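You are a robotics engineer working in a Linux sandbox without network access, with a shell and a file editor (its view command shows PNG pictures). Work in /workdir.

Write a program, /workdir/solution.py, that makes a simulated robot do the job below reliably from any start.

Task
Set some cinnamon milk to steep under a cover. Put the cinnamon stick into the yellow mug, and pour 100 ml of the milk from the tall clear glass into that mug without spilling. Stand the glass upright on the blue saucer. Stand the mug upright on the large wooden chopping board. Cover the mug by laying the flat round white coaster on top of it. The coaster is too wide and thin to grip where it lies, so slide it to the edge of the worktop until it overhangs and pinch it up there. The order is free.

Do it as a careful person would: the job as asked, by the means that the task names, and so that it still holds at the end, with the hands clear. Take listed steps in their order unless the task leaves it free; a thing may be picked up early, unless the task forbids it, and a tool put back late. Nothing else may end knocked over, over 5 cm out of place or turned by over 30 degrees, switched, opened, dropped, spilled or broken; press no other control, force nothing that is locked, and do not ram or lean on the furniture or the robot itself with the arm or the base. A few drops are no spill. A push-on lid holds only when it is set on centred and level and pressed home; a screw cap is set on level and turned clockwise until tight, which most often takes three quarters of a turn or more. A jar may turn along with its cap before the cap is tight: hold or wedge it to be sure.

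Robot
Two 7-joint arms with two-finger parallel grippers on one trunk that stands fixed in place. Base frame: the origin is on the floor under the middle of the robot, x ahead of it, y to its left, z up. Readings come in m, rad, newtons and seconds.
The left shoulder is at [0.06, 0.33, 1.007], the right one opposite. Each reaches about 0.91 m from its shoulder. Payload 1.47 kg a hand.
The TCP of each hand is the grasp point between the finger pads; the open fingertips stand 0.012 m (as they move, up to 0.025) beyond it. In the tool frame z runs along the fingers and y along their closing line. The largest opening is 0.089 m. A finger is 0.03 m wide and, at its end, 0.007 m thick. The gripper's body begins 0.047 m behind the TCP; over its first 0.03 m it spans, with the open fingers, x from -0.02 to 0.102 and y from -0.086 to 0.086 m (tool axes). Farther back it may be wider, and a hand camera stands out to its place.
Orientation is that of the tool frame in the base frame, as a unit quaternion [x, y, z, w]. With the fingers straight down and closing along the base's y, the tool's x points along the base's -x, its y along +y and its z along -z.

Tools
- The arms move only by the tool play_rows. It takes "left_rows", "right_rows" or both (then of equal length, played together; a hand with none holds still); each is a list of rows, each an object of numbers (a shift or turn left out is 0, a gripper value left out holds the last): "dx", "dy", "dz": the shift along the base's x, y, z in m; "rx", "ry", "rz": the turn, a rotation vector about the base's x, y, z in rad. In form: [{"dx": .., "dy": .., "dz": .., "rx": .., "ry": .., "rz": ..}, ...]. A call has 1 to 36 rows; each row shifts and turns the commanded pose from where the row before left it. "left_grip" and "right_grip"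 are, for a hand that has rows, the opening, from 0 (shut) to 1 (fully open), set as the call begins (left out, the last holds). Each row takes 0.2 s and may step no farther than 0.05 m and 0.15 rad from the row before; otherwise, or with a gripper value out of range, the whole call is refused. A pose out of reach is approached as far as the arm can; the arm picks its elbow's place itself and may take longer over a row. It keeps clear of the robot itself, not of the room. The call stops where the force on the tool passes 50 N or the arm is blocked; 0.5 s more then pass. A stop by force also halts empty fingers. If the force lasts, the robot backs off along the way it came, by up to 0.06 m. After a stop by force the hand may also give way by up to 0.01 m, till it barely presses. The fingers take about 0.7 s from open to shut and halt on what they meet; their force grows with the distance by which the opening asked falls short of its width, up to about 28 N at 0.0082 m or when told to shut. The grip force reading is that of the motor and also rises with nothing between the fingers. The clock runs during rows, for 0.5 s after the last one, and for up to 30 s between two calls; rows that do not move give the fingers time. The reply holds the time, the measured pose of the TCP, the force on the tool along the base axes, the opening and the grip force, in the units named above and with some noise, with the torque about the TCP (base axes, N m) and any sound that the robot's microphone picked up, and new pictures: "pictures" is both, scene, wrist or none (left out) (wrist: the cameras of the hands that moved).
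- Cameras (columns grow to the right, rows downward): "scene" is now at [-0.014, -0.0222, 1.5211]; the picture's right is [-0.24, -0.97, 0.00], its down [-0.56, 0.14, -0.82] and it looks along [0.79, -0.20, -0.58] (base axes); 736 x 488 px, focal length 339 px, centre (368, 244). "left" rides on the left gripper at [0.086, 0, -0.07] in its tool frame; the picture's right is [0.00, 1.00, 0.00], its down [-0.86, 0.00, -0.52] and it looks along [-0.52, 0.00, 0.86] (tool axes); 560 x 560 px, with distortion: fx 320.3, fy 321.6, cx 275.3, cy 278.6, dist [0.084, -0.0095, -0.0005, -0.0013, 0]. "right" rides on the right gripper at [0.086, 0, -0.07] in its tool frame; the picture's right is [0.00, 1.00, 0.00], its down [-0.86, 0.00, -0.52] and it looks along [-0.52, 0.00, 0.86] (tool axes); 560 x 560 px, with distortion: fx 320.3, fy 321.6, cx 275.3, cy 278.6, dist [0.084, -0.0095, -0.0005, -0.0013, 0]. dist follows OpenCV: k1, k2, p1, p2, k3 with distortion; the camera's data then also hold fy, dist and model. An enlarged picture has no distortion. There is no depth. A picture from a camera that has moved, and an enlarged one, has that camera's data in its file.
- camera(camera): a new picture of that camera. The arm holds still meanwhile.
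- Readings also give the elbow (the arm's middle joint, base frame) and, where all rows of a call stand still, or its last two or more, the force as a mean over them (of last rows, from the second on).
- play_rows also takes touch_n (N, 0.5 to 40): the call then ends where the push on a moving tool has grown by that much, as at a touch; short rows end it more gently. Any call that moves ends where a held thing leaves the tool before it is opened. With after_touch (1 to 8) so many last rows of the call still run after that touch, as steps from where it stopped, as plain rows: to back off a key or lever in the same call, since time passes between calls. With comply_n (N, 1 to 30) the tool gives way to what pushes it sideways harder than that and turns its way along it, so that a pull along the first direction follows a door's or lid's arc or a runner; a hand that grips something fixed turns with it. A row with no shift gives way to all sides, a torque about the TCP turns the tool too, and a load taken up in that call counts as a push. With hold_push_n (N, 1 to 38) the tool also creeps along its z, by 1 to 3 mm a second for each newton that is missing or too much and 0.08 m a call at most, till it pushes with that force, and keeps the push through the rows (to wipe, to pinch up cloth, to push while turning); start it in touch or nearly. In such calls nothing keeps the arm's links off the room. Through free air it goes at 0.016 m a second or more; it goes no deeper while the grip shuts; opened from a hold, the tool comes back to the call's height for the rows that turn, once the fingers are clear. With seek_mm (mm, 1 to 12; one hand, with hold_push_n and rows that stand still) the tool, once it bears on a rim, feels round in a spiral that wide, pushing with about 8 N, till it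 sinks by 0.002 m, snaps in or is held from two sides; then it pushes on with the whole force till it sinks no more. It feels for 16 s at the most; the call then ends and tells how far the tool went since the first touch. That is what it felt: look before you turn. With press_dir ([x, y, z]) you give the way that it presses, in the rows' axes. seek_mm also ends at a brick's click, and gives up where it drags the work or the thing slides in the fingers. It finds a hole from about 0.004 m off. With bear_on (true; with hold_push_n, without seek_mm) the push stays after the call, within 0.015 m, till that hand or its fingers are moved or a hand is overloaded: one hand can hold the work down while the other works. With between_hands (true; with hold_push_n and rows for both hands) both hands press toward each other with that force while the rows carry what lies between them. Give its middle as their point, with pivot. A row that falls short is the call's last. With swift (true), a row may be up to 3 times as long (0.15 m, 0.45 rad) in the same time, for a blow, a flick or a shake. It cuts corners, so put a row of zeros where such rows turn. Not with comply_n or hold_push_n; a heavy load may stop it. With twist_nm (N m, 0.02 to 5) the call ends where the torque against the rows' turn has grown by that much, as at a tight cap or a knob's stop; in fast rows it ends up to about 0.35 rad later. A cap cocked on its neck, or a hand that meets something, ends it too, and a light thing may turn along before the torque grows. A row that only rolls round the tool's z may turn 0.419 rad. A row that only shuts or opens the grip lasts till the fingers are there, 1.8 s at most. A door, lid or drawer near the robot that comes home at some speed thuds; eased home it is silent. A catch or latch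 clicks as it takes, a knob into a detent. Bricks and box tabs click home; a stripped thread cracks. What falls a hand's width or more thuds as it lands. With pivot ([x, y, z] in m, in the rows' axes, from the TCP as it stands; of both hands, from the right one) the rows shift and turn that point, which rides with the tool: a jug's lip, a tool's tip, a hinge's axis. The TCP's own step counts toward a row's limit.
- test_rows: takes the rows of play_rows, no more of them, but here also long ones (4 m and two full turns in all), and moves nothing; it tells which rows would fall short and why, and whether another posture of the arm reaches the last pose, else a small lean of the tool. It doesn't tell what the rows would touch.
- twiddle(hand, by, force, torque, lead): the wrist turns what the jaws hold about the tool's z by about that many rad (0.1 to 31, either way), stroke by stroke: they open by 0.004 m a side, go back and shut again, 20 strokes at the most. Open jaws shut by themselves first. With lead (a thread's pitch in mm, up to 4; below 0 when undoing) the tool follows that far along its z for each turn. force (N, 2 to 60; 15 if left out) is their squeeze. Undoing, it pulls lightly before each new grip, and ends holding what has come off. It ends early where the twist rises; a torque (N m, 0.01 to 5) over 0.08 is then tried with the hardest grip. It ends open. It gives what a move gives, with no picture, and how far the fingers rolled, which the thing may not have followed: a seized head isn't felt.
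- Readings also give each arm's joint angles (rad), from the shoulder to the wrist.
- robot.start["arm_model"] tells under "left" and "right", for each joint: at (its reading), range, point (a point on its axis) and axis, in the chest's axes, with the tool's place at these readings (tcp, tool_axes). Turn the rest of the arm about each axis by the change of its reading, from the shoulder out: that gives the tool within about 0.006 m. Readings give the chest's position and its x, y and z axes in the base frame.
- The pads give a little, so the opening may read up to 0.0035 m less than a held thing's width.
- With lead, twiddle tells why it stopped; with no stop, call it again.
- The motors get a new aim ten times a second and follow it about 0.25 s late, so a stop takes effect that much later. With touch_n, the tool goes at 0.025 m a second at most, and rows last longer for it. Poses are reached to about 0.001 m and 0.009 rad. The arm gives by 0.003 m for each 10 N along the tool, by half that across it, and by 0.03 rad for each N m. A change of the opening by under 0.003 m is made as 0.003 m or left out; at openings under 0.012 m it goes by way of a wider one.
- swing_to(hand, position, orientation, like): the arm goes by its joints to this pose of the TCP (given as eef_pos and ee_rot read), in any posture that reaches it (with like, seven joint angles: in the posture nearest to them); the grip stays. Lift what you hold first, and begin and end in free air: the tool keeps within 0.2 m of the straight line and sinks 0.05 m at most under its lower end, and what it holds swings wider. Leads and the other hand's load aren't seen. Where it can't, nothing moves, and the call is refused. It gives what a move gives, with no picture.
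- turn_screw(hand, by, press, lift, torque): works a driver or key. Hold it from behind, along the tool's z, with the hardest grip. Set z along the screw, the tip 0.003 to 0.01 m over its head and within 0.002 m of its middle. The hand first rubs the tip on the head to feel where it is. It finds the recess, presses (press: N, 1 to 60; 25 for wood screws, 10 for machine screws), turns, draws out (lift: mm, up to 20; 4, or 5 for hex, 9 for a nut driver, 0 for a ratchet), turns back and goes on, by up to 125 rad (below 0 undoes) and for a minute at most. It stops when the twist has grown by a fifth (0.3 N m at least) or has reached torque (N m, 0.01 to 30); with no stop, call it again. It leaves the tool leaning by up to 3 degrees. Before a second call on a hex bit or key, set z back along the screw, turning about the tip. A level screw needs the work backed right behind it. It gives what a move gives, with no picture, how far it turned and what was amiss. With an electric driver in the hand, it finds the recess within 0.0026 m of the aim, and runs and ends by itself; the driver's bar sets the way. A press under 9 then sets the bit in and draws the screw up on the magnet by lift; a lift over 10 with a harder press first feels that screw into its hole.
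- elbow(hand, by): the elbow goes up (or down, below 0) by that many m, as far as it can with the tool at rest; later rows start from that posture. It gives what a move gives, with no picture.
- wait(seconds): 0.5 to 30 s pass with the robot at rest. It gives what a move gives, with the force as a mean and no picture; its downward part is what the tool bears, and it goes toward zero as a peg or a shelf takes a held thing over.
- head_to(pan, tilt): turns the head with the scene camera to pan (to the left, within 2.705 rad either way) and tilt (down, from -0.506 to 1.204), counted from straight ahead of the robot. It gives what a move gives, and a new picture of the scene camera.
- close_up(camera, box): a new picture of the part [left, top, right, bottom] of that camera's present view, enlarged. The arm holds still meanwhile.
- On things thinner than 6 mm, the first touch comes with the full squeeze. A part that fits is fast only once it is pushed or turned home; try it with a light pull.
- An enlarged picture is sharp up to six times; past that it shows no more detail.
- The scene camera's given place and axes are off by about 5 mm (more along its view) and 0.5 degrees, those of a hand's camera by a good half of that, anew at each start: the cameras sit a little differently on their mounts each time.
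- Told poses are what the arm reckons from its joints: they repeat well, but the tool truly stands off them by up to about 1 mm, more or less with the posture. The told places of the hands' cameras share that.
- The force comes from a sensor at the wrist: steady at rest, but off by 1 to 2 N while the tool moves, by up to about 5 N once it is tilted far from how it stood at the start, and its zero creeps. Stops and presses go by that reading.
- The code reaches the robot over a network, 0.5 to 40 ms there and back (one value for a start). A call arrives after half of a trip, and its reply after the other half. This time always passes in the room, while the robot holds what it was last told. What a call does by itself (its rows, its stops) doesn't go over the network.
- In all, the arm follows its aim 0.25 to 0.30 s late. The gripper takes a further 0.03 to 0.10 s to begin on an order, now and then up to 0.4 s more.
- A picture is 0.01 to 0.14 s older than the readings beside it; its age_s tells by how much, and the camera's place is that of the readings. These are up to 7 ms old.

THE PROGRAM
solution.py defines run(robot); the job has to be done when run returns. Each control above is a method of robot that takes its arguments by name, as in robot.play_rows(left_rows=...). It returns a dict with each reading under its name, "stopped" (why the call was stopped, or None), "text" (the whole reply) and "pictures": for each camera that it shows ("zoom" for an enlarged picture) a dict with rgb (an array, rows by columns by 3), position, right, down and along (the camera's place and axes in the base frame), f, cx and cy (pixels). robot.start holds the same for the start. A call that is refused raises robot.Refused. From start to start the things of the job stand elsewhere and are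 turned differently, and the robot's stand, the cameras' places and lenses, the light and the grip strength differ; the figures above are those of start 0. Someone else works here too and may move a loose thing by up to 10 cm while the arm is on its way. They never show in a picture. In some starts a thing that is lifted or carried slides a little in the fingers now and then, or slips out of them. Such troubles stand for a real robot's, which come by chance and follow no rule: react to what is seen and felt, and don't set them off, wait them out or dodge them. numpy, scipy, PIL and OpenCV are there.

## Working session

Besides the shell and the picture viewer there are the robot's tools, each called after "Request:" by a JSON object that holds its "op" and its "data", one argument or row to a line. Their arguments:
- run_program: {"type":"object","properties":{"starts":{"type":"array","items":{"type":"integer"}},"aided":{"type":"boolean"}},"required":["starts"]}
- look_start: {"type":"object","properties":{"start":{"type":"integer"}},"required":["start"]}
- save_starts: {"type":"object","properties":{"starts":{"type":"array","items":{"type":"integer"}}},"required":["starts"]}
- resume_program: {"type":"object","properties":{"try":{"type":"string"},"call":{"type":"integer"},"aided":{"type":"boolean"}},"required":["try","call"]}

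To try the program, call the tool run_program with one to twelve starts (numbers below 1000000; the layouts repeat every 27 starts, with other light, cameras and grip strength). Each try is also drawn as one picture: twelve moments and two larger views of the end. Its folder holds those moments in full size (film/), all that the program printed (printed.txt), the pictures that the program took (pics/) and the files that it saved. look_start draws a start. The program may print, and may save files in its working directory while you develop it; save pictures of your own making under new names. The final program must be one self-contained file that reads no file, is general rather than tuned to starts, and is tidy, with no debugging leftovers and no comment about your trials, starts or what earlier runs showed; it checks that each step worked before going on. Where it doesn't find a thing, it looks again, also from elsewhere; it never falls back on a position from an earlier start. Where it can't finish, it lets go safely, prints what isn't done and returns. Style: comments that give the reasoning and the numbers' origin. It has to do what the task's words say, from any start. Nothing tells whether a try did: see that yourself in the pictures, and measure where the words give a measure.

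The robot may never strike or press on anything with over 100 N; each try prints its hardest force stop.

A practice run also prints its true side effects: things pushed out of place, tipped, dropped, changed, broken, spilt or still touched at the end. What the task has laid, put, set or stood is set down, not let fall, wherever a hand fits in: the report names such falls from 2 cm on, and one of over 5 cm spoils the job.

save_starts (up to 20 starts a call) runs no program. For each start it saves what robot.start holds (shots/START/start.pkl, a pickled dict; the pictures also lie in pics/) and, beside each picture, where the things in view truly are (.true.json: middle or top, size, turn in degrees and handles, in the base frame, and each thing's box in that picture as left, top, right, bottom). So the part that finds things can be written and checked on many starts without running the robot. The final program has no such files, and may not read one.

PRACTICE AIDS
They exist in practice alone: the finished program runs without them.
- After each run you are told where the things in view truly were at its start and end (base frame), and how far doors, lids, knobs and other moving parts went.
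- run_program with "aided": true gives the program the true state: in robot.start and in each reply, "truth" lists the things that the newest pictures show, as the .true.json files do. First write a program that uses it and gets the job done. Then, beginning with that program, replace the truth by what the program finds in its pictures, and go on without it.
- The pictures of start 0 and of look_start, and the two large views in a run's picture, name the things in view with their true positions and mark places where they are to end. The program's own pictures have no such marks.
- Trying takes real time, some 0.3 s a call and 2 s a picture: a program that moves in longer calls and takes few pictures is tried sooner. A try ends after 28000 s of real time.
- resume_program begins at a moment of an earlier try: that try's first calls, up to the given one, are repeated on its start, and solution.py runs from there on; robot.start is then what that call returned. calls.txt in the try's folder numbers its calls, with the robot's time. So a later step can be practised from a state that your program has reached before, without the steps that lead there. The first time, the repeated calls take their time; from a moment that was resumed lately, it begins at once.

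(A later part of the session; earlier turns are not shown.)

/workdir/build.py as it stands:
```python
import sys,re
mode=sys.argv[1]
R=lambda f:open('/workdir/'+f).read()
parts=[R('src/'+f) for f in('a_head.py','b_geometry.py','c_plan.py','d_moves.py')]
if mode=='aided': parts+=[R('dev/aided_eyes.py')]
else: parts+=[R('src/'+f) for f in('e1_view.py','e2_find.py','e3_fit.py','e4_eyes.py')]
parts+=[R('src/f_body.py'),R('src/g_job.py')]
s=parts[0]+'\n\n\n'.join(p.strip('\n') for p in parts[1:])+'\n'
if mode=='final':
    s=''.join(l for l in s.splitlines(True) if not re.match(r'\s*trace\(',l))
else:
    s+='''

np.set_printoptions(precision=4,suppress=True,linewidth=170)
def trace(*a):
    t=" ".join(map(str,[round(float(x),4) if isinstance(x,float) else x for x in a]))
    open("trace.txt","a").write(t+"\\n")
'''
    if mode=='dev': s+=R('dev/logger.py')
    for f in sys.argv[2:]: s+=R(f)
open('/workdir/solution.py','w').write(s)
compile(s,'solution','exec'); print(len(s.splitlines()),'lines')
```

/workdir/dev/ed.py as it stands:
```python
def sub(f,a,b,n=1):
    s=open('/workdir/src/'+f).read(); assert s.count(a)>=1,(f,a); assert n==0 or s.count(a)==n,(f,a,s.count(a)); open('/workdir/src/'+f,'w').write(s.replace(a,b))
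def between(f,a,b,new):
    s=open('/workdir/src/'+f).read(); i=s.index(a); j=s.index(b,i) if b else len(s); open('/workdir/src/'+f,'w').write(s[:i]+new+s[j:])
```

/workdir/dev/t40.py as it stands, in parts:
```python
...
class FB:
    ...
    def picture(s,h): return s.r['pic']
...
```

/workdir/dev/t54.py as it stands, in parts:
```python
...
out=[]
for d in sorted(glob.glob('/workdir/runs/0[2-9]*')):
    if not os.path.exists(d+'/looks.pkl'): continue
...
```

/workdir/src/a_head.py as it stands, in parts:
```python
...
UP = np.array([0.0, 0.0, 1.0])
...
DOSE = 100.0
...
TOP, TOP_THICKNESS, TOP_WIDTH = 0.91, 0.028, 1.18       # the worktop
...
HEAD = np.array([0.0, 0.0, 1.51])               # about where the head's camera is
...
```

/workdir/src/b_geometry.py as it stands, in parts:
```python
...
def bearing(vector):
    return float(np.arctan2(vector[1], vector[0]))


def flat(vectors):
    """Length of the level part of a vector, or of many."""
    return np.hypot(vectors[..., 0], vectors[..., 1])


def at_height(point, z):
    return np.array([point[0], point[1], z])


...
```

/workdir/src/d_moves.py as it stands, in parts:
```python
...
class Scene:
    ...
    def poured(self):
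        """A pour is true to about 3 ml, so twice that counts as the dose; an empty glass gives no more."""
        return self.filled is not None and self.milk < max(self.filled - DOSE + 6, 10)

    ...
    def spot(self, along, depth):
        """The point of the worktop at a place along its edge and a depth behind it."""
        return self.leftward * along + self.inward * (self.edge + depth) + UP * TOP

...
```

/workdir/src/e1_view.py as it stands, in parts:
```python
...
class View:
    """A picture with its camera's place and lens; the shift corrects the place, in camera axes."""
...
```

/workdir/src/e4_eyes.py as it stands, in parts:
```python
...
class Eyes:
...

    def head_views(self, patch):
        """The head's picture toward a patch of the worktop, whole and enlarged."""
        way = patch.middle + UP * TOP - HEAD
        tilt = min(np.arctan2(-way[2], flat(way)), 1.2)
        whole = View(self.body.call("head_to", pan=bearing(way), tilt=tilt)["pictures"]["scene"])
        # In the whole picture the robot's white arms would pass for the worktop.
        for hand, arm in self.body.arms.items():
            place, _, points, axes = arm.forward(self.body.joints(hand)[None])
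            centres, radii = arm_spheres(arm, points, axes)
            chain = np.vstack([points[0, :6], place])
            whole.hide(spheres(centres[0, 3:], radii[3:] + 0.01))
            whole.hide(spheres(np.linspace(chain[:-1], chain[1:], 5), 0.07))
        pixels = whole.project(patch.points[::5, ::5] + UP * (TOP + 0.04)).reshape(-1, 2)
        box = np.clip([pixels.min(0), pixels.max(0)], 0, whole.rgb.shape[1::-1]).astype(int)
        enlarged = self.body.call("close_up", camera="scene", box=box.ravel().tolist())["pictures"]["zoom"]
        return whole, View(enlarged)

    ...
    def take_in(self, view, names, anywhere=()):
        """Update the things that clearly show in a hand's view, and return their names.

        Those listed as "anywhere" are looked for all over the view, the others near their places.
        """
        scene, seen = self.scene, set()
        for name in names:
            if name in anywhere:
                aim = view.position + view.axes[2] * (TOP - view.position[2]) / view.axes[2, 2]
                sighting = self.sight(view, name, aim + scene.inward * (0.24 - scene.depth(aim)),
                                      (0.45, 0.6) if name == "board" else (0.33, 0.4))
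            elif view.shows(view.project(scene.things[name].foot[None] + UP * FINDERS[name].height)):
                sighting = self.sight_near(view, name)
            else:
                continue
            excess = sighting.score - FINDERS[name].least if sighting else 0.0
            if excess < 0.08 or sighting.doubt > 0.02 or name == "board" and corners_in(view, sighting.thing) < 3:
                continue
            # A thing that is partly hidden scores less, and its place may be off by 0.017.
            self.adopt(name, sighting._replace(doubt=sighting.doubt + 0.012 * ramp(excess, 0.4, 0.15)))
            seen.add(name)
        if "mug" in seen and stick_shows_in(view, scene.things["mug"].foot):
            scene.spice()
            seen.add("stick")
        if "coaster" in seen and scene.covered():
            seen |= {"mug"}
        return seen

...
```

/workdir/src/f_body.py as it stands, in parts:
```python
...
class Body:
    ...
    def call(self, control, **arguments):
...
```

Request:
{"op": "run_program", "data": {
  "starts": [20,21,22,23,24,25,26,0,1,2,3,4],
  "aided": true
}}

```text
start 20: the program ran to its end; ended at 341 s after 161 calls; force stops 0; side effects: none; picture: runs/033_start20/film.png
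truly, at the start (base frame, m): cinnamon stick middle [0.56, 0.326, 0.915], turned -172.0 degrees; yellow mug middle [0.779, 0.2, 0.956], turned 0.0 degrees; tall glass middle [0.696, 0.549, 0.98], turned -180.0 degrees; saucer middle [0.555, 0.484, 0.919], turned -51.0 degrees; large chopping board top [0.715, -0.085, 0.928], turned 0.0 degrees; coaster middle [0.613, 0.187, 0.913], turned -144.0 degrees
truly, at the end (base frame, m): yellow mug middle [0.633, -0.039, 0.974], turned -18.0 degrees; tall glass middle [0.555, 0.482, 0.986], turned 118.0 degrees; saucer middle [0.555, 0.484, 0.919], turned -51.0 degrees; large chopping board top [0.715, -0.085, 0.928], turned 0.0 degrees; coaster middle [0.614, -0.03, 1.024], turned -156.0 degrees
truly, parts that move: island top drawer slides from 0 (shut) to 430 (open) mm: 0 at the start, 0 to 0 on the way, 0 at the end; island cupboard door turns from 0 (shut) to 105 (open) degrees: 0 at the start, 0 to 0 on the way, 0 at the end
Done: 102 ml of milk steep under the coaster.

start 21: the program ran to its end; ended at 429 s after 211 calls; force stops 0; side effects: none; picture: runs/033_start21/film.png
truly, at the start (base frame, m): cinnamon stick middle [0.535, -0.081, 0.915], turned -32.0 degrees; yellow mug middle [0.779, -0.3, 0.956], turned 0.0 degrees; tall glass middle [0.631, -0.097, 0.98], turned -19.0 degrees; saucer middle [0.701, 0.116, 0.919], turned 94.0 degrees; large chopping board top [0.715, -0.585, 0.928], turned 0.0 degrees; coaster middle [0.601, -0.281, 0.913], turned -120.0 degrees
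truly, at the end (base frame, m): yellow mug middle [0.671, -0.583, 0.974], turned 0.0 degrees; tall glass middle [0.698, 0.114, 0.986], turned -10.0 degrees; saucer middle [0.701, 0.116, 0.919], turned 94.0 degrees; large chopping board top [0.715, -0.585, 0.928], turned 0.0 degrees; coaster middle [0.655, -0.58, 1.024], turned -155.0 degrees
Done: 98 ml of milk steep under the coaster.

start 22: the program ran to its end; ended at 393 s after 192 calls; force stops 0; side effects: none; picture: runs/033_start22/film.png
truly, at the start (base frame, m): cinnamon stick middle [0.507, 0.486, 0.915], turned -163.0 degrees; yellow mug middle [0.779, 0.25, 0.956], turned 0.0 degrees; tall glass middle [0.661, 0.624, 0.98], turned -150.0 degrees; saucer middle [0.675, 0.48, 0.919], turned -156.0 degrees; large chopping board top [0.715, -0.035, 0.928], turned 0.0 degrees; coaster middle [0.566, 0.226, 0.913], turned -71.0 degrees
truly, at the end (base frame, m): yellow mug middle [0.635, 0.006, 0.974], turned -33.0 degrees; tall glass middle [0.676, 0.483, 0.986], turned 169.0 degrees; saucer middle [0.675, 0.48, 0.919], turned -155.0 degrees; coaster middle [0.617, 0.017, 1.024], turned -87.0 degrees
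truly, parts that move: island top drawer slides from 0 (shut) to 430 (open) mm: 0 at the start, 0 to 0 on the way, 0 at the end; island cupboard door turns from 0 (shut) to 105 (open) degrees: 0 at the start, 0 to 0 on the way, 0 at the end
Done: 99 ml of milk steep under the coaster.

start 23: the program ran to its end; ended at 499 s after 253 calls; force stops 0; side effects: none; picture: runs/033_start23/film.png
truly, at the start (base frame, m): cinnamon stick middle [0.662, -0.195, 0.915], turned 4.0 degrees; yellow mug middle [0.779, -0.3, 0.956], turned 0.0 degrees; tall glass middle [0.565, 0.0, 0.98], turned 101.0 degrees; saucer middle [0.631, 0.138, 0.919], turned -149.0 degrees; large chopping board top [0.715, -0.585, 0.928], turned 0.0 degrees; coaster middle [0.526, -0.297, 0.913], turned -174.0 degrees
truly, at the end (base frame, m): yellow mug middle [0.673, -0.586, 0.974], turned -1.0 degrees; tall glass middle [0.628, 0.138, 0.986], turned 106.0 degrees; saucer middle [0.631, 0.138, 0.919], turned -149.0 degrees; large chopping board top [0.715, -0.585, 0.928], turned 0.0 degrees; coaster middle [0.655, -0.582, 1.024], turned 137.0 degrees
truly, parts that move: island top drawer slides from 0 (shut) to 430 (open) mm: 0 at the start, 0 to 0 on the way, 0 at the end
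Trouble: the mug has slid in the fingers.
Done: 107 ml of milk steep under the coaster.

start 24: the program ran to its end; ended at 369 s after 175 calls; force stops 0; side effects: none; picture: runs/033_start24/film.png
truly, at the start (base frame, m): cinnamon stick middle [0.566, 0.253, 0.915], turned 2.0 degrees; yellow mug middle [0.711, 0.154, 0.956], turned 88.0 degrees; tall glass middle [0.733, 0.456, 0.98], turned 118.0 degrees; saucer middle [0.557, 0.421, 0.919], turned -131.0 degrees; large chopping board top [0.715, -0.135, 0.928], turned 0.0 degrees; coaster middle [0.557, 0.139, 0.913], turned -10.0 degrees
truly, at the end (base frame, m): yellow mug middle [0.623, -0.066, 0.974], turned 51.0 degrees; tall glass middle [0.556, 0.43, 0.986], turned 84.0 degrees; saucer middle [0.557, 0.421, 0.919], turned -131.0 degrees; large chopping board top [0.715, -0.135, 0.928], turned 0.0 degrees; coaster middle [0.612, -0.08, 1.024], turned -26.0 degrees
truly, parts that move: island top drawer slides from 0 (shut) to 430 (open) mm: 0 at the start, 0 to 0 on the way, 0 at the end; island cupboard door turns from 0 (shut) to 105 (open) degrees: 0 at the start, 0 to 0 on the way, 0 at the end
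Done: 101 ml of milk steep under the coaster.

start 25: the program ran to its end; ended at 360 s after 171 calls; force stops 0; side effects: none; picture: runs/033_start25/film.png
truly, at the start (base frame, m): cinnamon stick middle [0.609, 0.313, 0.915], turned 140.0 degrees; yellow mug middle [0.779, 0.2, 0.956], turned 0.0 degrees; tall glass middle [0.718, 0.375, 0.98], turned -118.0 degrees; saucer middle [0.642, 0.522, 0.919], turned 117.0 degrees; large chopping board top [0.715, -0.085, 0.928], turned 0.0 degrees; coaster middle [0.545, 0.197, 0.913], turned 90.0 degrees
truly, at the end (base frame, m): yellow mug middle [0.641, -0.031, 0.974], turned 0.0 degrees; tall glass middle [0.645, 0.524, 0.986], turned -126.0 degrees; saucer middle [0.642, 0.522, 0.919], turned 117.0 degrees; coaster middle [0.618, -0.029, 1.024], turned 62.0 degrees
truly, parts that move: island top drawer slides from 0 (shut) to 430 (open) mm: 0 at the start, 0 to 0 on the way, 0 at the end; island cupboard door turns from 0 (shut) to 105 (open) degrees: 0 at the start, 0 to 0 on the way, 0 at the end
Done: 98 ml of milk steep under the coaster.

start 26: the program ran to its end; ended at 489 s after 250 calls; force stops 0; side effects: none; picture: runs/033_start26/film.png
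truly, at the start (base frame, m): cinnamon stick middle [0.488, 0.246, 0.915], turned 21.0 degrees; yellow mug middle [0.708, 0.327, 0.956], turned -45.0 degrees; tall glass middle [0.557, 0.672, 0.98], turned 44.0 degrees; saucer middle [0.431, 0.361, 0.919], turned -47.0 degrees; large chopping board top [0.919, 0.092, 0.928], turned 45.0 degrees; coaster middle [0.618, 0.174, 0.913], turned -16.0 degrees
truly, at the end (base frame, m): yellow mug middle [0.82, 0.039, 0.974], turned -45.0 degrees; tall glass middle [0.429, 0.359, 0.986], turned -25.0 degrees; saucer middle [0.431, 0.361, 0.919], turned -47.0 degrees; large chopping board top [0.919, 0.092, 0.928], turned 45.0 degrees; coaster middle [0.806, 0.053, 1.024], turned -65.0 degrees
truly, parts that move: island top drawer slides from 0 (shut) to 430 (open) mm: 0 at the start, 0 to 0 on the way, 0 at the end; island cupboard door turns from 0 (shut) to 105 (open) degrees: 0 at the start, 0 to 0 on the way, 0 at the end
Trouble: the glass has slid in the fingers.
Done: 108 ml of milk steep under the coaster.

start 0: the program ran to its end; ended at 421 s after 200 calls; force stops 0; side effects: none; picture: runs/033_start0/film.png
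truly, at the start (base frame, m): cinnamon stick middle [0.726, -0.132, 0.915], turned 39.0 degrees; yellow mug middle [0.73, -0.339, 0.956], turned 99.0 degrees; tall glass middle [0.78, 0.113, 0.98], turned 17.0 degrees; saucer middle [0.555, 0.144, 0.919], turned -108.0 degrees; large chopping board top [0.715, -0.585, 0.928], turned 0.0 degrees; coaster middle [0.536, -0.153, 0.913], turned 73.0 degrees
truly, at the end (base frame, m): yellow mug middle [0.652, -0.568, 0.974], turned 98.0 degrees; tall glass middle [0.554, 0.145, 0.986], turned 28.0 degrees; saucer middle [0.555, 0.144, 0.919], turned -107.0 degrees; large chopping board top [0.715, -0.585, 0.928], turned 0.0 degrees; coaster middle [0.656, -0.585, 1.024], turned 42.0 degrees
truly, parts that move: island top drawer slides from 0 (shut) to 430 (open) mm: 0 at the start, 0 to 0 on the way, 0 at the end
Done: 102 ml of milk steep under the coaster.

start 1: the program ran to its end; ended at 451 s after 215 calls; force stops 0; side effects: none; picture: runs/033_start1/film.png
truly, at the start (base frame, m): cinnamon stick middle [0.564, 0.344, 0.915], turned 24.0 degrees; yellow mug middle [0.732, 0.154, 0.956], turned 84.0 degrees; tall glass middle [0.712, 0.396, 0.98], turned 106.0 degrees; saucer middle [0.544, 0.568, 0.919], turned -177.0 degrees; large chopping board top [0.715, -0.085, 0.928], turned 0.0 degrees; coaster middle [0.59, 0.194, 0.913], turned -78.0 degrees
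truly, at the end (base frame, m): yellow mug middle [0.618, -0.021, 0.974], turned 85.0 degrees; tall glass middle [0.545, 0.567, 0.986], turned 138.0 degrees; saucer middle [0.544, 0.568, 0.919], turned -177.0 degrees; coaster middle [0.615, -0.038, 1.024], turned -100.0 degrees
truly, parts that move: island top drawer slides from 0 (shut) to 430 (open) mm: 0 at the start, 0 to 0 on the way, 0 at the end; island cupboard door turns from 0 (shut) to 105 (open) degrees: 0 at the start, 0 to 0 on the way, 0 at the end
Trouble: the glass has slid in the fingers.
Done: 98 ml of milk steep under the coaster.

start 2: the program ran to its end; ended at 383 s after 180 calls; force stops 0; side effects: none; picture: runs/033_start2/film.png
truly, at the start (base frame, m): cinnamon stick middle [0.746, 0.281, 0.915], turned -75.0 degrees; yellow mug middle [0.779, 0.15, 0.956], turned 0.0 degrees; tall glass middle [0.697, 0.536, 0.98], turned 164.0 degrees; saucer middle [0.641, 0.365, 0.919], turned 89.0 degrees; large chopping board top [0.715, -0.135, 0.928], turned 0.0 degrees; coaster middle [0.602, 0.123, 0.913], turned 85.0 degrees
truly, at the end (base frame, m): yellow mug middle [0.629, -0.09, 0.974], turned -19.0 degrees; tall glass middle [0.638, 0.363, 0.986], turned 100.0 degrees; saucer middle [0.641, 0.365, 0.919], turned 89.0 degrees; large chopping board top [0.715, -0.135, 0.928], turned 0.0 degrees; coaster middle [0.61, -0.082, 1.024], turned 69.0 degrees
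truly, parts that move: island top drawer slides from 0 (shut) to 430 (open) mm: 0 at the start, 0 to 0 on the way, 0 at the end; island cupboard door turns from 0 (shut) to 105 (open) degrees: 0 at the start, 0 to 0 on the way, 0 at the end
Done: 99 ml of milk steep under the coaster.

start 3: the program ran to its end; ended at 394 s after 190 calls; force stops 0; side effects: none; picture: runs/033_start3/film.png
truly, at the start (base frame, m): cinnamon stick middle [0.532, 0.188, 0.915], turned -111.0 degrees; yellow mug middle [0.779, 0.25, 0.956], turned 0.0 degrees; tall glass middle [0.713, 0.637, 0.98], turned -170.0 degrees; saucer middle [0.533, 0.497, 0.919], turned -92.0 degrees; large chopping board top [0.715, -0.035, 0.928], turned 0.0 degrees; coaster middle [0.638, 0.257, 0.913], turned 89.0 degrees
truly, at the end (base frame, m): yellow mug middle [0.628, 0.011, 0.974], turned -33.0 degrees; tall glass middle [0.537, 0.492, 0.986], turned 126.0 degrees; saucer middle [0.533, 0.497, 0.919], turned -91.0 degrees; coaster middle [0.611, 0.022, 1.024], turned 76.0 degrees
truly, parts that move: island cupboard door turns from 0 (shut) to 105 (open) degrees: 0 at the start, 0 to 0 on the way, 0 at the end; island top drawer slides from 0 (shut) to 430 (open) mm: 0 at the start, 0 to 0 on the way, 0 at the end
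Done: 100 ml of milk steep under the coaster.

start 4: the program ran to its end; ended at 435 s after 210 calls; force stops 0; side effects: none; picture: runs/033_start4/film.png
truly, at the start (base frame, m): cinnamon stick middle [0.634, 0.536, 0.915], turned -120.0 degrees; yellow mug middle [0.779, 0.2, 0.956], turned 0.0 degrees; tall glass middle [0.709, 0.318, 0.98], turned -64.0 degrees; saucer middle [0.57, 0.372, 0.919], turned 18.0 degrees; large chopping board top [0.715, -0.085, 0.928], turned 0.0 degrees; coaster middle [0.598, 0.181, 0.913], turned 14.0 degrees
truly, at the end (base frame, m): yellow mug middle [0.631, -0.033, 0.974], turned 0.0 degrees; tall glass middle [0.57, 0.373, 0.986], turned -139.0 degrees; saucer middle [0.57, 0.372, 0.919], turned 18.0 degrees; coaster middle [0.611, -0.033, 1.024], turned -12.0 degrees
truly, parts that move: island top drawer slides from 0 (shut) to 430 (open) mm: 0 at the start, 0 to 0 on the way, 0 at the end; island cupboard door turns from 0 (shut) to 105 (open) degrees: 0 at the start, 0 to 0 on the way, 0 at the end
Done: 103 ml of milk steep under the coaster.
```

```bash
cd /workdir/dev; export OMP_NUM_THREADS=1; python t53.py '03[23]*'; sed -i "s#/workdir/runs/0\[2-9\]\*#/workdir/runs/03[2-9]*#" t54.py; python t54.py; python t58.py | grep '\[\['; for s in 23 26; do grep -v "^  sight\|^PIC\|^shift\|^begin" ../runs/033_start$s/trace.txt; done
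```

```text
032_start11 left w 0.0589 slant -28 keep 41 tilt 79.7 (-0.1)  left 41.5  over -0.2  y+0.2 y+0.6 y+1.3 y+1.3 fwd 9.4 from 141
032_start13 left w 0.0572 slant -28 keep 29 tilt 81.4 (+0.2)  left 28.9  over +0.6  y-0.4 y-0.4 y-0.3 y-0.2 fwd 5.1 from 129
032_start14 left w 0.0584 slant -28 keep 36 tilt 80.4 (+0.0)  left 41.7  over -5.4  y-0.7 y-0.7 y-0.6 y-0.6 fwd 6.5 from 136
032_start15 left w 0.0592 slant -28 keep 71 tilt 76.0 (+0.1)  left 67.1  over +4.1  y+0.2 y+0.2 y+0.2 y+0.2 fwd 8.6 from 171
032_start16 left w 0.0593 slant -28 keep 80 tilt 74.9 (-0.1)  left 75.2  over +5.0  y-0.1 y-0.2 y-0.1 y-0.1 fwd 6.7 from 180
032_start17 left w 0.0576 slant  45 keep 68 tilt 76.4 (+0.1)  left 67.2  over +0.6  y+0.0 y+0.0 y+0.0 y-0.0 fwd 1.6 from 168
032_start5 left w 0.0573 slant -45 keep 84 tilt 74.4 (-0.1)  left 87.1  over -2.8  y+0.5 y+0.5 y+0.5 y+0.4 fwd 5.5 from 184
032_start6 right w 0.0585 slant -28 keep 47 tilt 79.0 (+0.0)  left 45.7  over +0.9  y-0.2 y-0.2 y-0.1 y-0.1 fwd 7.9 from 147
033_start0 right w 0.0588 slant -45 keep 56 tilt 77.9 (+0.1)  left 53.7  over +2.0  y+0.1 y+0.0 y+0.1 y+0.1 fwd 5.2 from 156
033_start1 left w 0.0576 slant  28 keep 67 tilt 76.5 (-0.1)  left 68.6  over -1.8  y+0.0 y-0.0 y-0.0 y-0.1 fwd 6.1 from 167
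033_start2 left w 0.0576 slant -28 keep 33 tilt 80.9 (-0.1)  left 33.5  over -0.7  y-0.7 y-0.7 y-0.8 y-0.7 fwd 5.1 from 133
033_start20 left w 0.0588 slant -28 keep 50 tilt 78.5 (-0.1)  left 48.2  over +2.1  y-0.0 y-0.1 y-0.1 y-0.1 fwd 5.5 from 150
033_start21 right w 0.0588 slant -28 keep 29 tilt 81.5 (-0.2)  left 31.1  over -2.1  y-0.1 y-0.0 y-0.0 y-0.0 fwd 9.3 from 129
033_start22 left w 0.0573 slant -28 keep 32 tilt 81.0 (+0.4)  left 33.0  over -0.5  y-0.1 y-0.2 y-0.1 y-0.1 fwd 7.5 from 132
033_start23 right w 0.0589 slant -28 keep 44 tilt 79.4 (-0.2)  left 37.3  over +6.9  y+0.6 y+0.9 y+1.2 y+0.9 fwd 9.8 from 144
033_start24 left w 0.0585 slant -28 keep 45 tilt 79.2 (-0.1)  left 44.2  over +0.8  y+0.8 y+1.1 y+1.5 y+1.3 fwd 7.9 from 145
033_start25 left w 0.0597 slant -28 keep 31 tilt 81.2 (-0.2)  left 32.8  over -1.6  y-0.0 y+0.0 y+0.0 y-0.0 fwd 9.8 from 131
033_start26 left w 0.0573 slant -45 keep 84 tilt 74.4 (+0.2)  left 76.3  over +7.9  y-0.5 y-0.6 y-0.6 y-0.5 fwd 7.3 from 185
033_start3 left w 0.0591 slant -28 keep 42 tilt 79.6 (-0.1)  left 41.9  over +0.0  y+0.6 y+0.7 y+0.7 y+0.6 fwd 6.9 from 142
033_start4 left w 0.0575 slant -28 keep 49 tilt 78.7 (-0.2)  left 62.8  over -13.9  y+0.3 y+0.3 y-0.2 y-0.3 fwd 3.0 from 149
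033_start4 left w 0.058 slant -28 keep 49 tilt 78.7 (-0.2)  left 46.4  over +2.5  y+0.3 y+0.3 y+0.3 y+0.2 fwd 4.5 from 64
165
032_11:27  +0.4(0.7|0) +0.6(0.5|0) +0.3(0.6|1) K+1.2(0.1|1) [[-0.5 s-28]] +1.2(0.4|1) +1.1(0.3|1) +0.2(0.6|4)
032_13:26  +5.5(0.4|0) +5.8(0.3|0) +5.7(0.3|0) K+4.8(0.2|0) [[-0.6 s-28]] +0.8(0.3|1) +6.1(0.4|1) +6.3(0.4|1)
032_14:27  -0.3(0.6|0) +0.5(0.6|0) +0.5(0.6|0) K+3.6(0.2|0) [[-1.4 s-28]] +0.8(0.6|0) +0.8(0.5|0) +0.6(0.6|1)
032_15:27  -0.1(0.7|0) -0.0(0.6|0) +0.0(0.6|0) K+0.7(0.4|0) [[-0.5 s-28]] +0.4(0.6|1) +0.4(0.3|1) +0.3(0.7|1)
032_16:26  -0.8(0.7|0) +0.0(0.7|0) +0.1(0.7|0) K+0.0(0.2|0) [[-0.4 s-28]] +0.3(0.7|1) +0.3(0.7|0) +0.2(0.8|0)
032_17:26  +0.4(0.5|0) +0.5(0.5|0) +0.5(0.5|0) K+0.5(0.3|0) [[-1.0 s45]] +0.7(0.4|0) +7.1(0.3|0) +0.3(0.4|0)
032_5:53  +0.1(0.2|0) -0.2(0.3|0) -1.3(0.3|0) K-2.0(0.4|0) [[-1.4 s-45]] -1.7(0.3|2) -1.0(0.4|6) -1.0(0.4|6)
032_6:35  -0.3(0.7|0) +0.2(0.7|0) +0.2(0.7|0) +0.2(0.7|0) K+0.2(0.7|0) [[-0.6 s-28]] +0.4(0.7|0) +0.3(0.5|0) +0.4(0.7|0)
033_0:33  -0.2(0.3|0) -0.1(0.3|0) -0.1(0.4|0) K-0.1(0.4|0) [[-0.7 s-45]] +0.1(0.4|0) +5.7(0.2|0) +0.0(0.3|0)
033_1:48  +0.0(0.7|0) +0.3(0.7|0) +1.1(0.6|0) K+0.3(0.6|0) [[-1.1 s28]] +1.7(0.7|0) +1.0(0.5|1) +0.2(0.6|1)
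033_2:30  -0.9(0.4|0) -0.1(0.4|0) -0.1(0.4|0) -0.5(0.3|0) K+1.7(0.1|0) [[-0.6 s-28]] -0.1(0.3|0) -0.0(0.4|0) -0.2(0.4|0)
033_20:26  -0.6(0.6|0) +0.2(0.6|0) +0.2(0.7|0) K+0.2(0.4|0) [[-0.3 s-28]] +0.6(0.7|1) +0.6(0.6|1) +0.6(0.7|1)
033_21:33  -0.6(0.7|0) -0.3(0.6|0) -0.1(0.6|1) K-0.3(0.3|0) [[-0.6 s-28]] +0.1(0.6|1) -0.0(0.5|1) -0.1(0.7|1)
033_22:27  -0.6(0.6|0) +0.3(0.6|0) +0.3(0.6|0) +0.1(0.6|0) K+0.2(0.1|0) [[-1.0 s-28]] +0.4(0.6|0) +0.4(0.5|0) +0.4(0.6|0)
033_23:51  -0.7(0.6|0) +0.0(0.5|0) +0.1(0.5|1) K+0.5(0.3|1) [[+0.5 s-28]] +0.3(0.5|1) +0.2(0.3|1) -0.1(0.4|1)
033_24:29  -0.1(0.6|0) +0.2(0.5|0) +0.7(0.4|1) K+2.7(0.1|1) [[-0.4 s-28]] +1.9(0.4|1) +1.5(0.1|1) +1.4(0.3|1)
033_25:26  +0.1(0.7|0) +0.2(0.6|0) +0.3(0.6|0) K+0.1(0.5|0) [[-0.6 s-28]] +0.4(0.6|0) +0.3(0.6|0) +0.2(0.8|0)
033_26:55  -2.2(0.3|0) -1.1(0.3|0) -3.4(0.3|0) K-0.2(0.5|0) [[-0.3 s-45]] -3.0(0.3|0) -0.3(0.3|0) -0.1(0.3|0)
033_3:26  -0.8(0.7|0) +0.5(0.6|0) +0.4(0.7|0) K+1.1(0.1|0) [[-0.6 s-28]] +0.7(0.7|0) +0.7(0.5|0) +0.6(0.7|0)
033_4:26  -0.0(0.7|0) +0.1(0.6|0) +0.1(0.7|0) K+0.6(0.1|2) [[-2.4 s-28]] +2.0(0.5|2) +2.0(0.3|2) +1.9(0.4|2)
033_4:41  -0.8(0.7|0) -0.0(0.6|0) +0.0(0.7|0) K+6.6(0.4|0) [[-0.2 s-28]] +0.3(0.7|0) +0.3(0.5|0) +0.2(0.6|1)
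edge 0.0 0.4653 0.6046
middle -0.13
STEP mug_to_board 60.7
grip mug 0.0771 20.1
  seat mug 1.0 [ 0.0019 -0.0001 -0.0014] -0.7217
  seat mug 1.0 [-0. -0. -0.] -0.0299
convey mug True 88.2 [-0.1, -0.7, -0.5] 0.3
  seat mug 0.8875 [-0.0061 -0.0001 -0.0297] -0.5099
TROUBLE Trouble('the mug has slid in the fingers') 89.7 
  seat mug 0.9 [-0.0002  0.      0.0001] -0.0877
convey mug True 91.4 [-0.5, -0.2, -0.2] 18.4
  seat mug 0.8875 [0.0002 0.     0.0002] 0.1948
convey mug True 94.4 [0.2, 0.1, -3.2] 18.5
  seat mug 0.8875 [-0.0001  0.      0.    ] -0.0365
convey mug False 99.9 [0.2, -0.2, -3.6] 18.7
  seat mug 0.8875 [-0.  0.  0.] -0.0086
stood mug [ 0.0007 -0.0001 -0.0012] [0.1, -0.1, -2.5]
middle -0.13
STEP mug_to_board 146.7
grip mug 0.0784 19.2
  seat mug 1.0 [ 0.0033 -0.0001 -0.0017] -0.1665
  seat mug 1.0 [-0.  0.  0.] -0.0048
convey mug False 187.8 [0.2, -0.1, -3.4] 19.6
  seat mug 1.0 [-0.  0.  0.] -0.0271
stood mug [-0.0003 -0.0002 -0.0014] [1.1, -0.1, -0.9]
STEP stick_to_mug 199.2
stick touch [ 0.0008 -0.0007  0.0001] [0.0, -0.1, -0.3]
grip stick 0.0115 19.7
stick in False [-0.0001  0.0003 -0.0002] [0.2, -0.2, -0.2]
STEP pour_milk 238.5
gauge 144.1496 0.8037
grip glass 0.0589 19.5
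  seat glass 0.6546 [ 0.0044 -0.0006 -0.0007] 0.0
  seat glass 0.5831 [ 0.     -0.      0.0001] 0.0
convey glass False 290.4 [0.1, -0.5, -3.8] 18.7
  seat glass 0.675 [ 0.0001 -0.0003 -0.0006] 0.0
  seat glass 0.7 [ 0.0002 -0.0003  0.0004] 0.0
tilt 77.8519 78.0837
tilt 79.3519 79.1711 keep 44.1496 slant -28.0
  seat glass 0.6366 [-0.0001 -0.     -0.    ] 0.0
convey glass False 341.1 [0.3, -0.2, -2.7] 18.8
  seat glass 0.5756 [ 0.0003 -0.0002  0.0002] 0.0
convey glass False 348.5 [0.1, -0.2, -2.7] 18.4
  seat glass 0.5637 [ 0.0003 -0.     -0.0008] 0.0
stood glass [-0.0004  0.0008  0.0011] [0.3, 0.1, -0.7]
gauge 37.2957 0.67
STEP slide_coaster 360.7
  edge 0.4747 0.1636
press [ 0.0002  0.0005 -0.0008] [0.1, -0.3, -0.2]
drawn None [ 0.0017 -0.0013 -0.0006] [1.3, -3.7, 6.2]
STEP cover_mug 389.4
grip coaster 0.0067 20.2
laid True [ 0.0003 -0.0001  0.0003] [0.3, -0.5, 0.0]
middle -0.13
END 498.7 cpu 69.1731 {'board': [0.7153, -0.5837, 0.91], 'saucer': [0.6303, 0.1379, 0.91], 'mug': [0.6546, -0.5854, 0.928], 'glass': [0.6281, 0.1384, 0.915], 'coaster': [0.6524, -0.5818, 1.02]}
edge 46.0 0.4636 0.3394
middle -0.1
STEP mug_to_board 75.8
grip mug 0.0773 22.8
  seat mug 0.9548 [ 0.0014  0.0002 -0.0014] -0.5757
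  seat mug 0.9487 [ 0.0001 -0.      0.    ] 0.0612
convey mug False 121.6 [-0.6, 0.7, -2.7] 22.9
  seat mug 0.9681 [-0.0001 -0.     -0.    ] -0.0369
stood mug [ 0.0003 -0.0009 -0.001 ] [-0.5, 0.1, -1.5]
STEP stick_to_mug 133.2
stick touch [-0.0001 -0.0005  0.0003] [-0.7, 0.1, 0.2]
grip stick 0.0115 27.6
stick in False [-0.0004 -0.0003 -0.0001] [-0.3, 0.3, -0.4]
STEP pour_milk 170.5
gauge 184.2434 0.601
grip glass 0.0577 24.8
  seat glass 0.6054 [ 0.0021  0.0005 -0.0003] 0.0
  seat glass 0.6613 [ 0.  0. -0.] 0.0
convey glass False 223.3 [-0.2, 0.2, -3.1] 24.1
  seat glass 0.7375 [ 0.0006 -0.0001 -0.0036] 0.0
TROUBLE Trouble('the glass has slid in the fingers') 223.3 
  seat glass 0.7375 [ 0.  0. -0.] 0.0
convey glass False 225.2 [-0.2, 0.1, -3.2] 23.9
  seat glass 0.7375 [-0. -0.  0.] 0.0
stood glass [-0.0002 -0.0002  0.0008] [-0.8, 0.3, -1.5]
gauge 184.1287 0.5413
middle -0.1
STEP pour_milk 286.0
gauge 185.4754 0.5292
grip glass 0.0573 22.5
  seat glass 0.8001 [0.0003 0.0005 0.0003] 0.0
  seat glass 0.8238 [-0.  0.  0.] 0.0
convey glass False 308.9 [-0.8, 0.3, -3.2] 22.5
  seat glass 0.8 [-0.  0. -0.] 0.0
  seat glass 0.7166 [ 0.      0.     -0.0001] 0.0
tilt 72.9219 72.8174
tilt 74.4219 74.6702 keep 84.2434 slant -45.0
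  seat glass 0.7906 [-0. -0. -0.] 0.0
convey glass False 352.9 [-0.6, 0.6, -2.2] 27.6
  seat glass 0.675 [-0.0001  0.0001  0.0003] 0.0
convey glass False 360.2 [-0.2, 0.3, -2.2] 28.0
  seat glass 0.8159 [ 0.0001 -0.0001 -0.0003] 0.0
stood glass [-0.0002 -0.      0.0016] [-0.3, 0.0, -2.0]
gauge 76.347 0.7327
STEP slide_coaster 372.5
  edge 0.4702 0.1308
press [ 0.0001 -0.0006 -0.0009] [0.2, 0.1, 0.0]
drawn None [ 0.0019  0.0013 -0.0006] [2.5, 2.3, 6.6]
STEP cover_mug 400.8
grip coaster 0.007 27.7
laid True [ 0.0004 -0.001   0.0002] [-0.4, -0.1, 0.9]
middle -0.105
END 489.1 cpu 69.6354 {'board': [0.9139, 0.0882, 0.91], 'saucer': [0.4297, 0.3601, 0.91], 'mug': [0.8086, 0.0549, 0.928], 'glass': [0.4302, 0.3594, 0.915], 'coaster': [0.8062, 0.0533, 1.02]}
```

View /workdir/runs/033_start26/film.png

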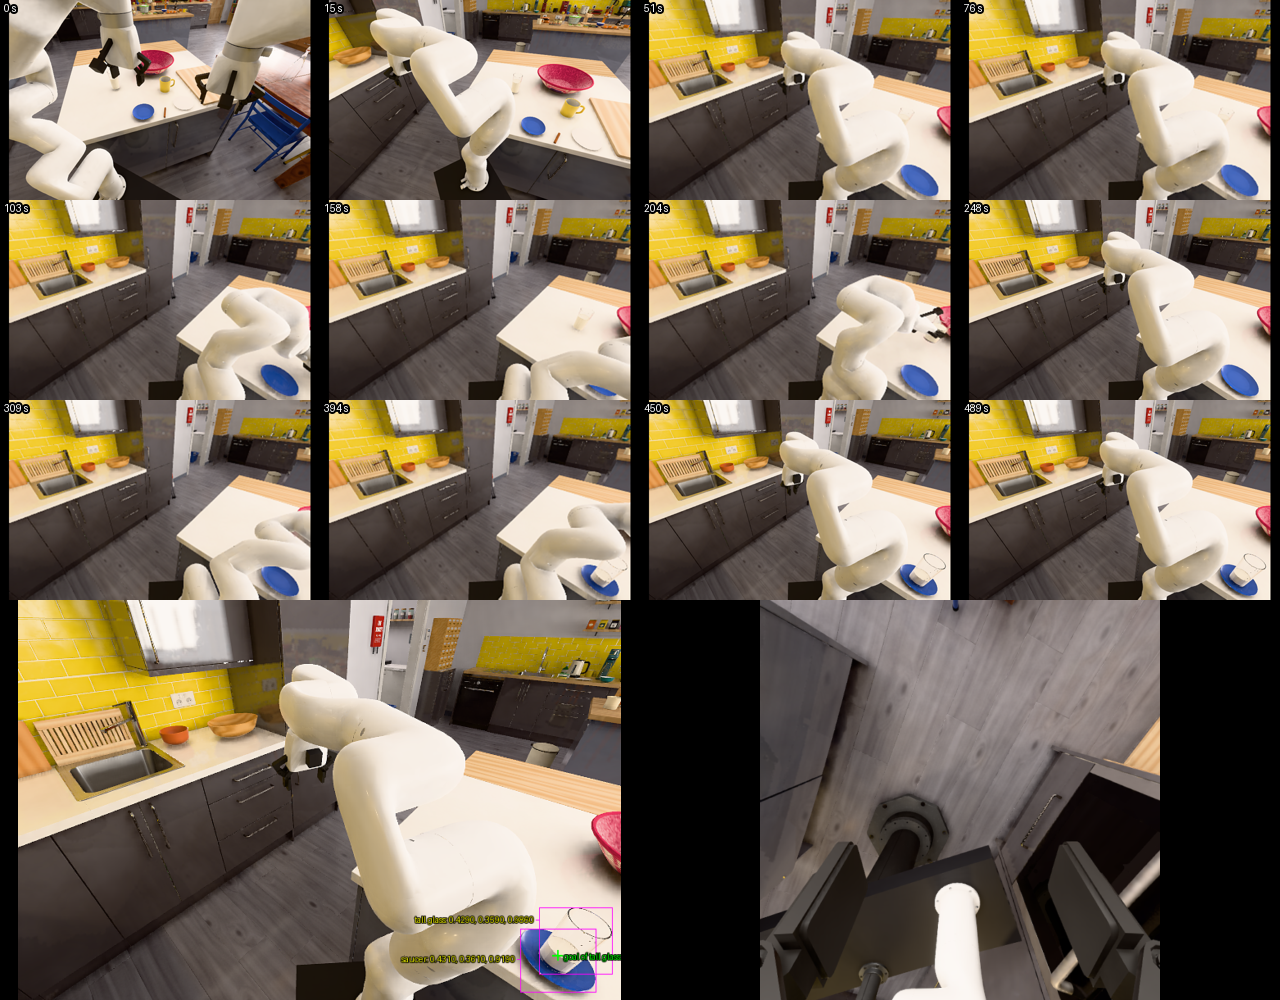

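```bash
cd /workdir/dev; cat > e54.py <<'EOF'
from ed import *
f='e4_eyes.py'
sub(f,'''    def head_views(self, patch):
        """The head's picture toward a patch of the worktop, whole and enlarged."""
        way = patch.middle + UP * TOP - HEAD
        tilt = min(np.arctan2(-way[2], flat(way)), 1.2)
        whole = View(self.body.call("head_to", pan=bearing(way), tilt=tilt)["pictures"]["scene"])
''','''    def face(self, point):
        """Turn the head to a point of the worktop, and return its picture."""
        way = at_height(point, TOP) - HEAD
        tilt = min(np.arctan2(-way[2], flat(way)), 1.2)
        return self.body.call("head_to", pan=bearing(way), tilt=tilt)["pictures"]["scene"]

    def head_views(self, patch):
        """The head's picture toward a patch of the worktop, whole and enlarged."""
        whole = View(self.face(patch.middle))
''')
sub(f,'''                seen.add(name)
        return seen

    def look_round''','''                seen.add(name)
        self.face(scene.spot(scene.middle - 0.1, 0.2))
        return seen

    def look_round''')
sub('d_moves.py','''        """A pour is true to about 3 ml, so twice that counts as the dose; an empty glass gives no more."""
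        return self.filled is not None and self.milk < max(self.filled - DOSE + 6, 10)''','''        """A pour is true to about 3 ml, so 5 ml short is not topped up; an empty glass gives no more."""
        return self.filled is not None and self.milk < max(self.filled - DOSE + 5, 10)''')
sub(f,'self.face(scene.spot(scene.middle - 0.1, 0.2))','self.face(scene.spot(scene.middle, 0.2))')
EOF
PYTHONPATH=. python e54.py; cd ..; python build.py dev; cat > dev/summ.sh <<'EOF'
#!/bin/bash
# summary of runs: troubles, doses
for d in /workdir/runs/$1_start*; do echo "$(basename $d): $(grep -c . $d/calls.txt) calls | $(cat $d/printed.txt | tr '\n' ' ' | cut -c1-400)"; done
EOF
chmod +x dev/summ.sh; df -h /workdir | tail -1; du -sh runs
```

```text
2368 lines
/dev/vda        252G  5.4G   76G   7% /
3.7G	runs
```

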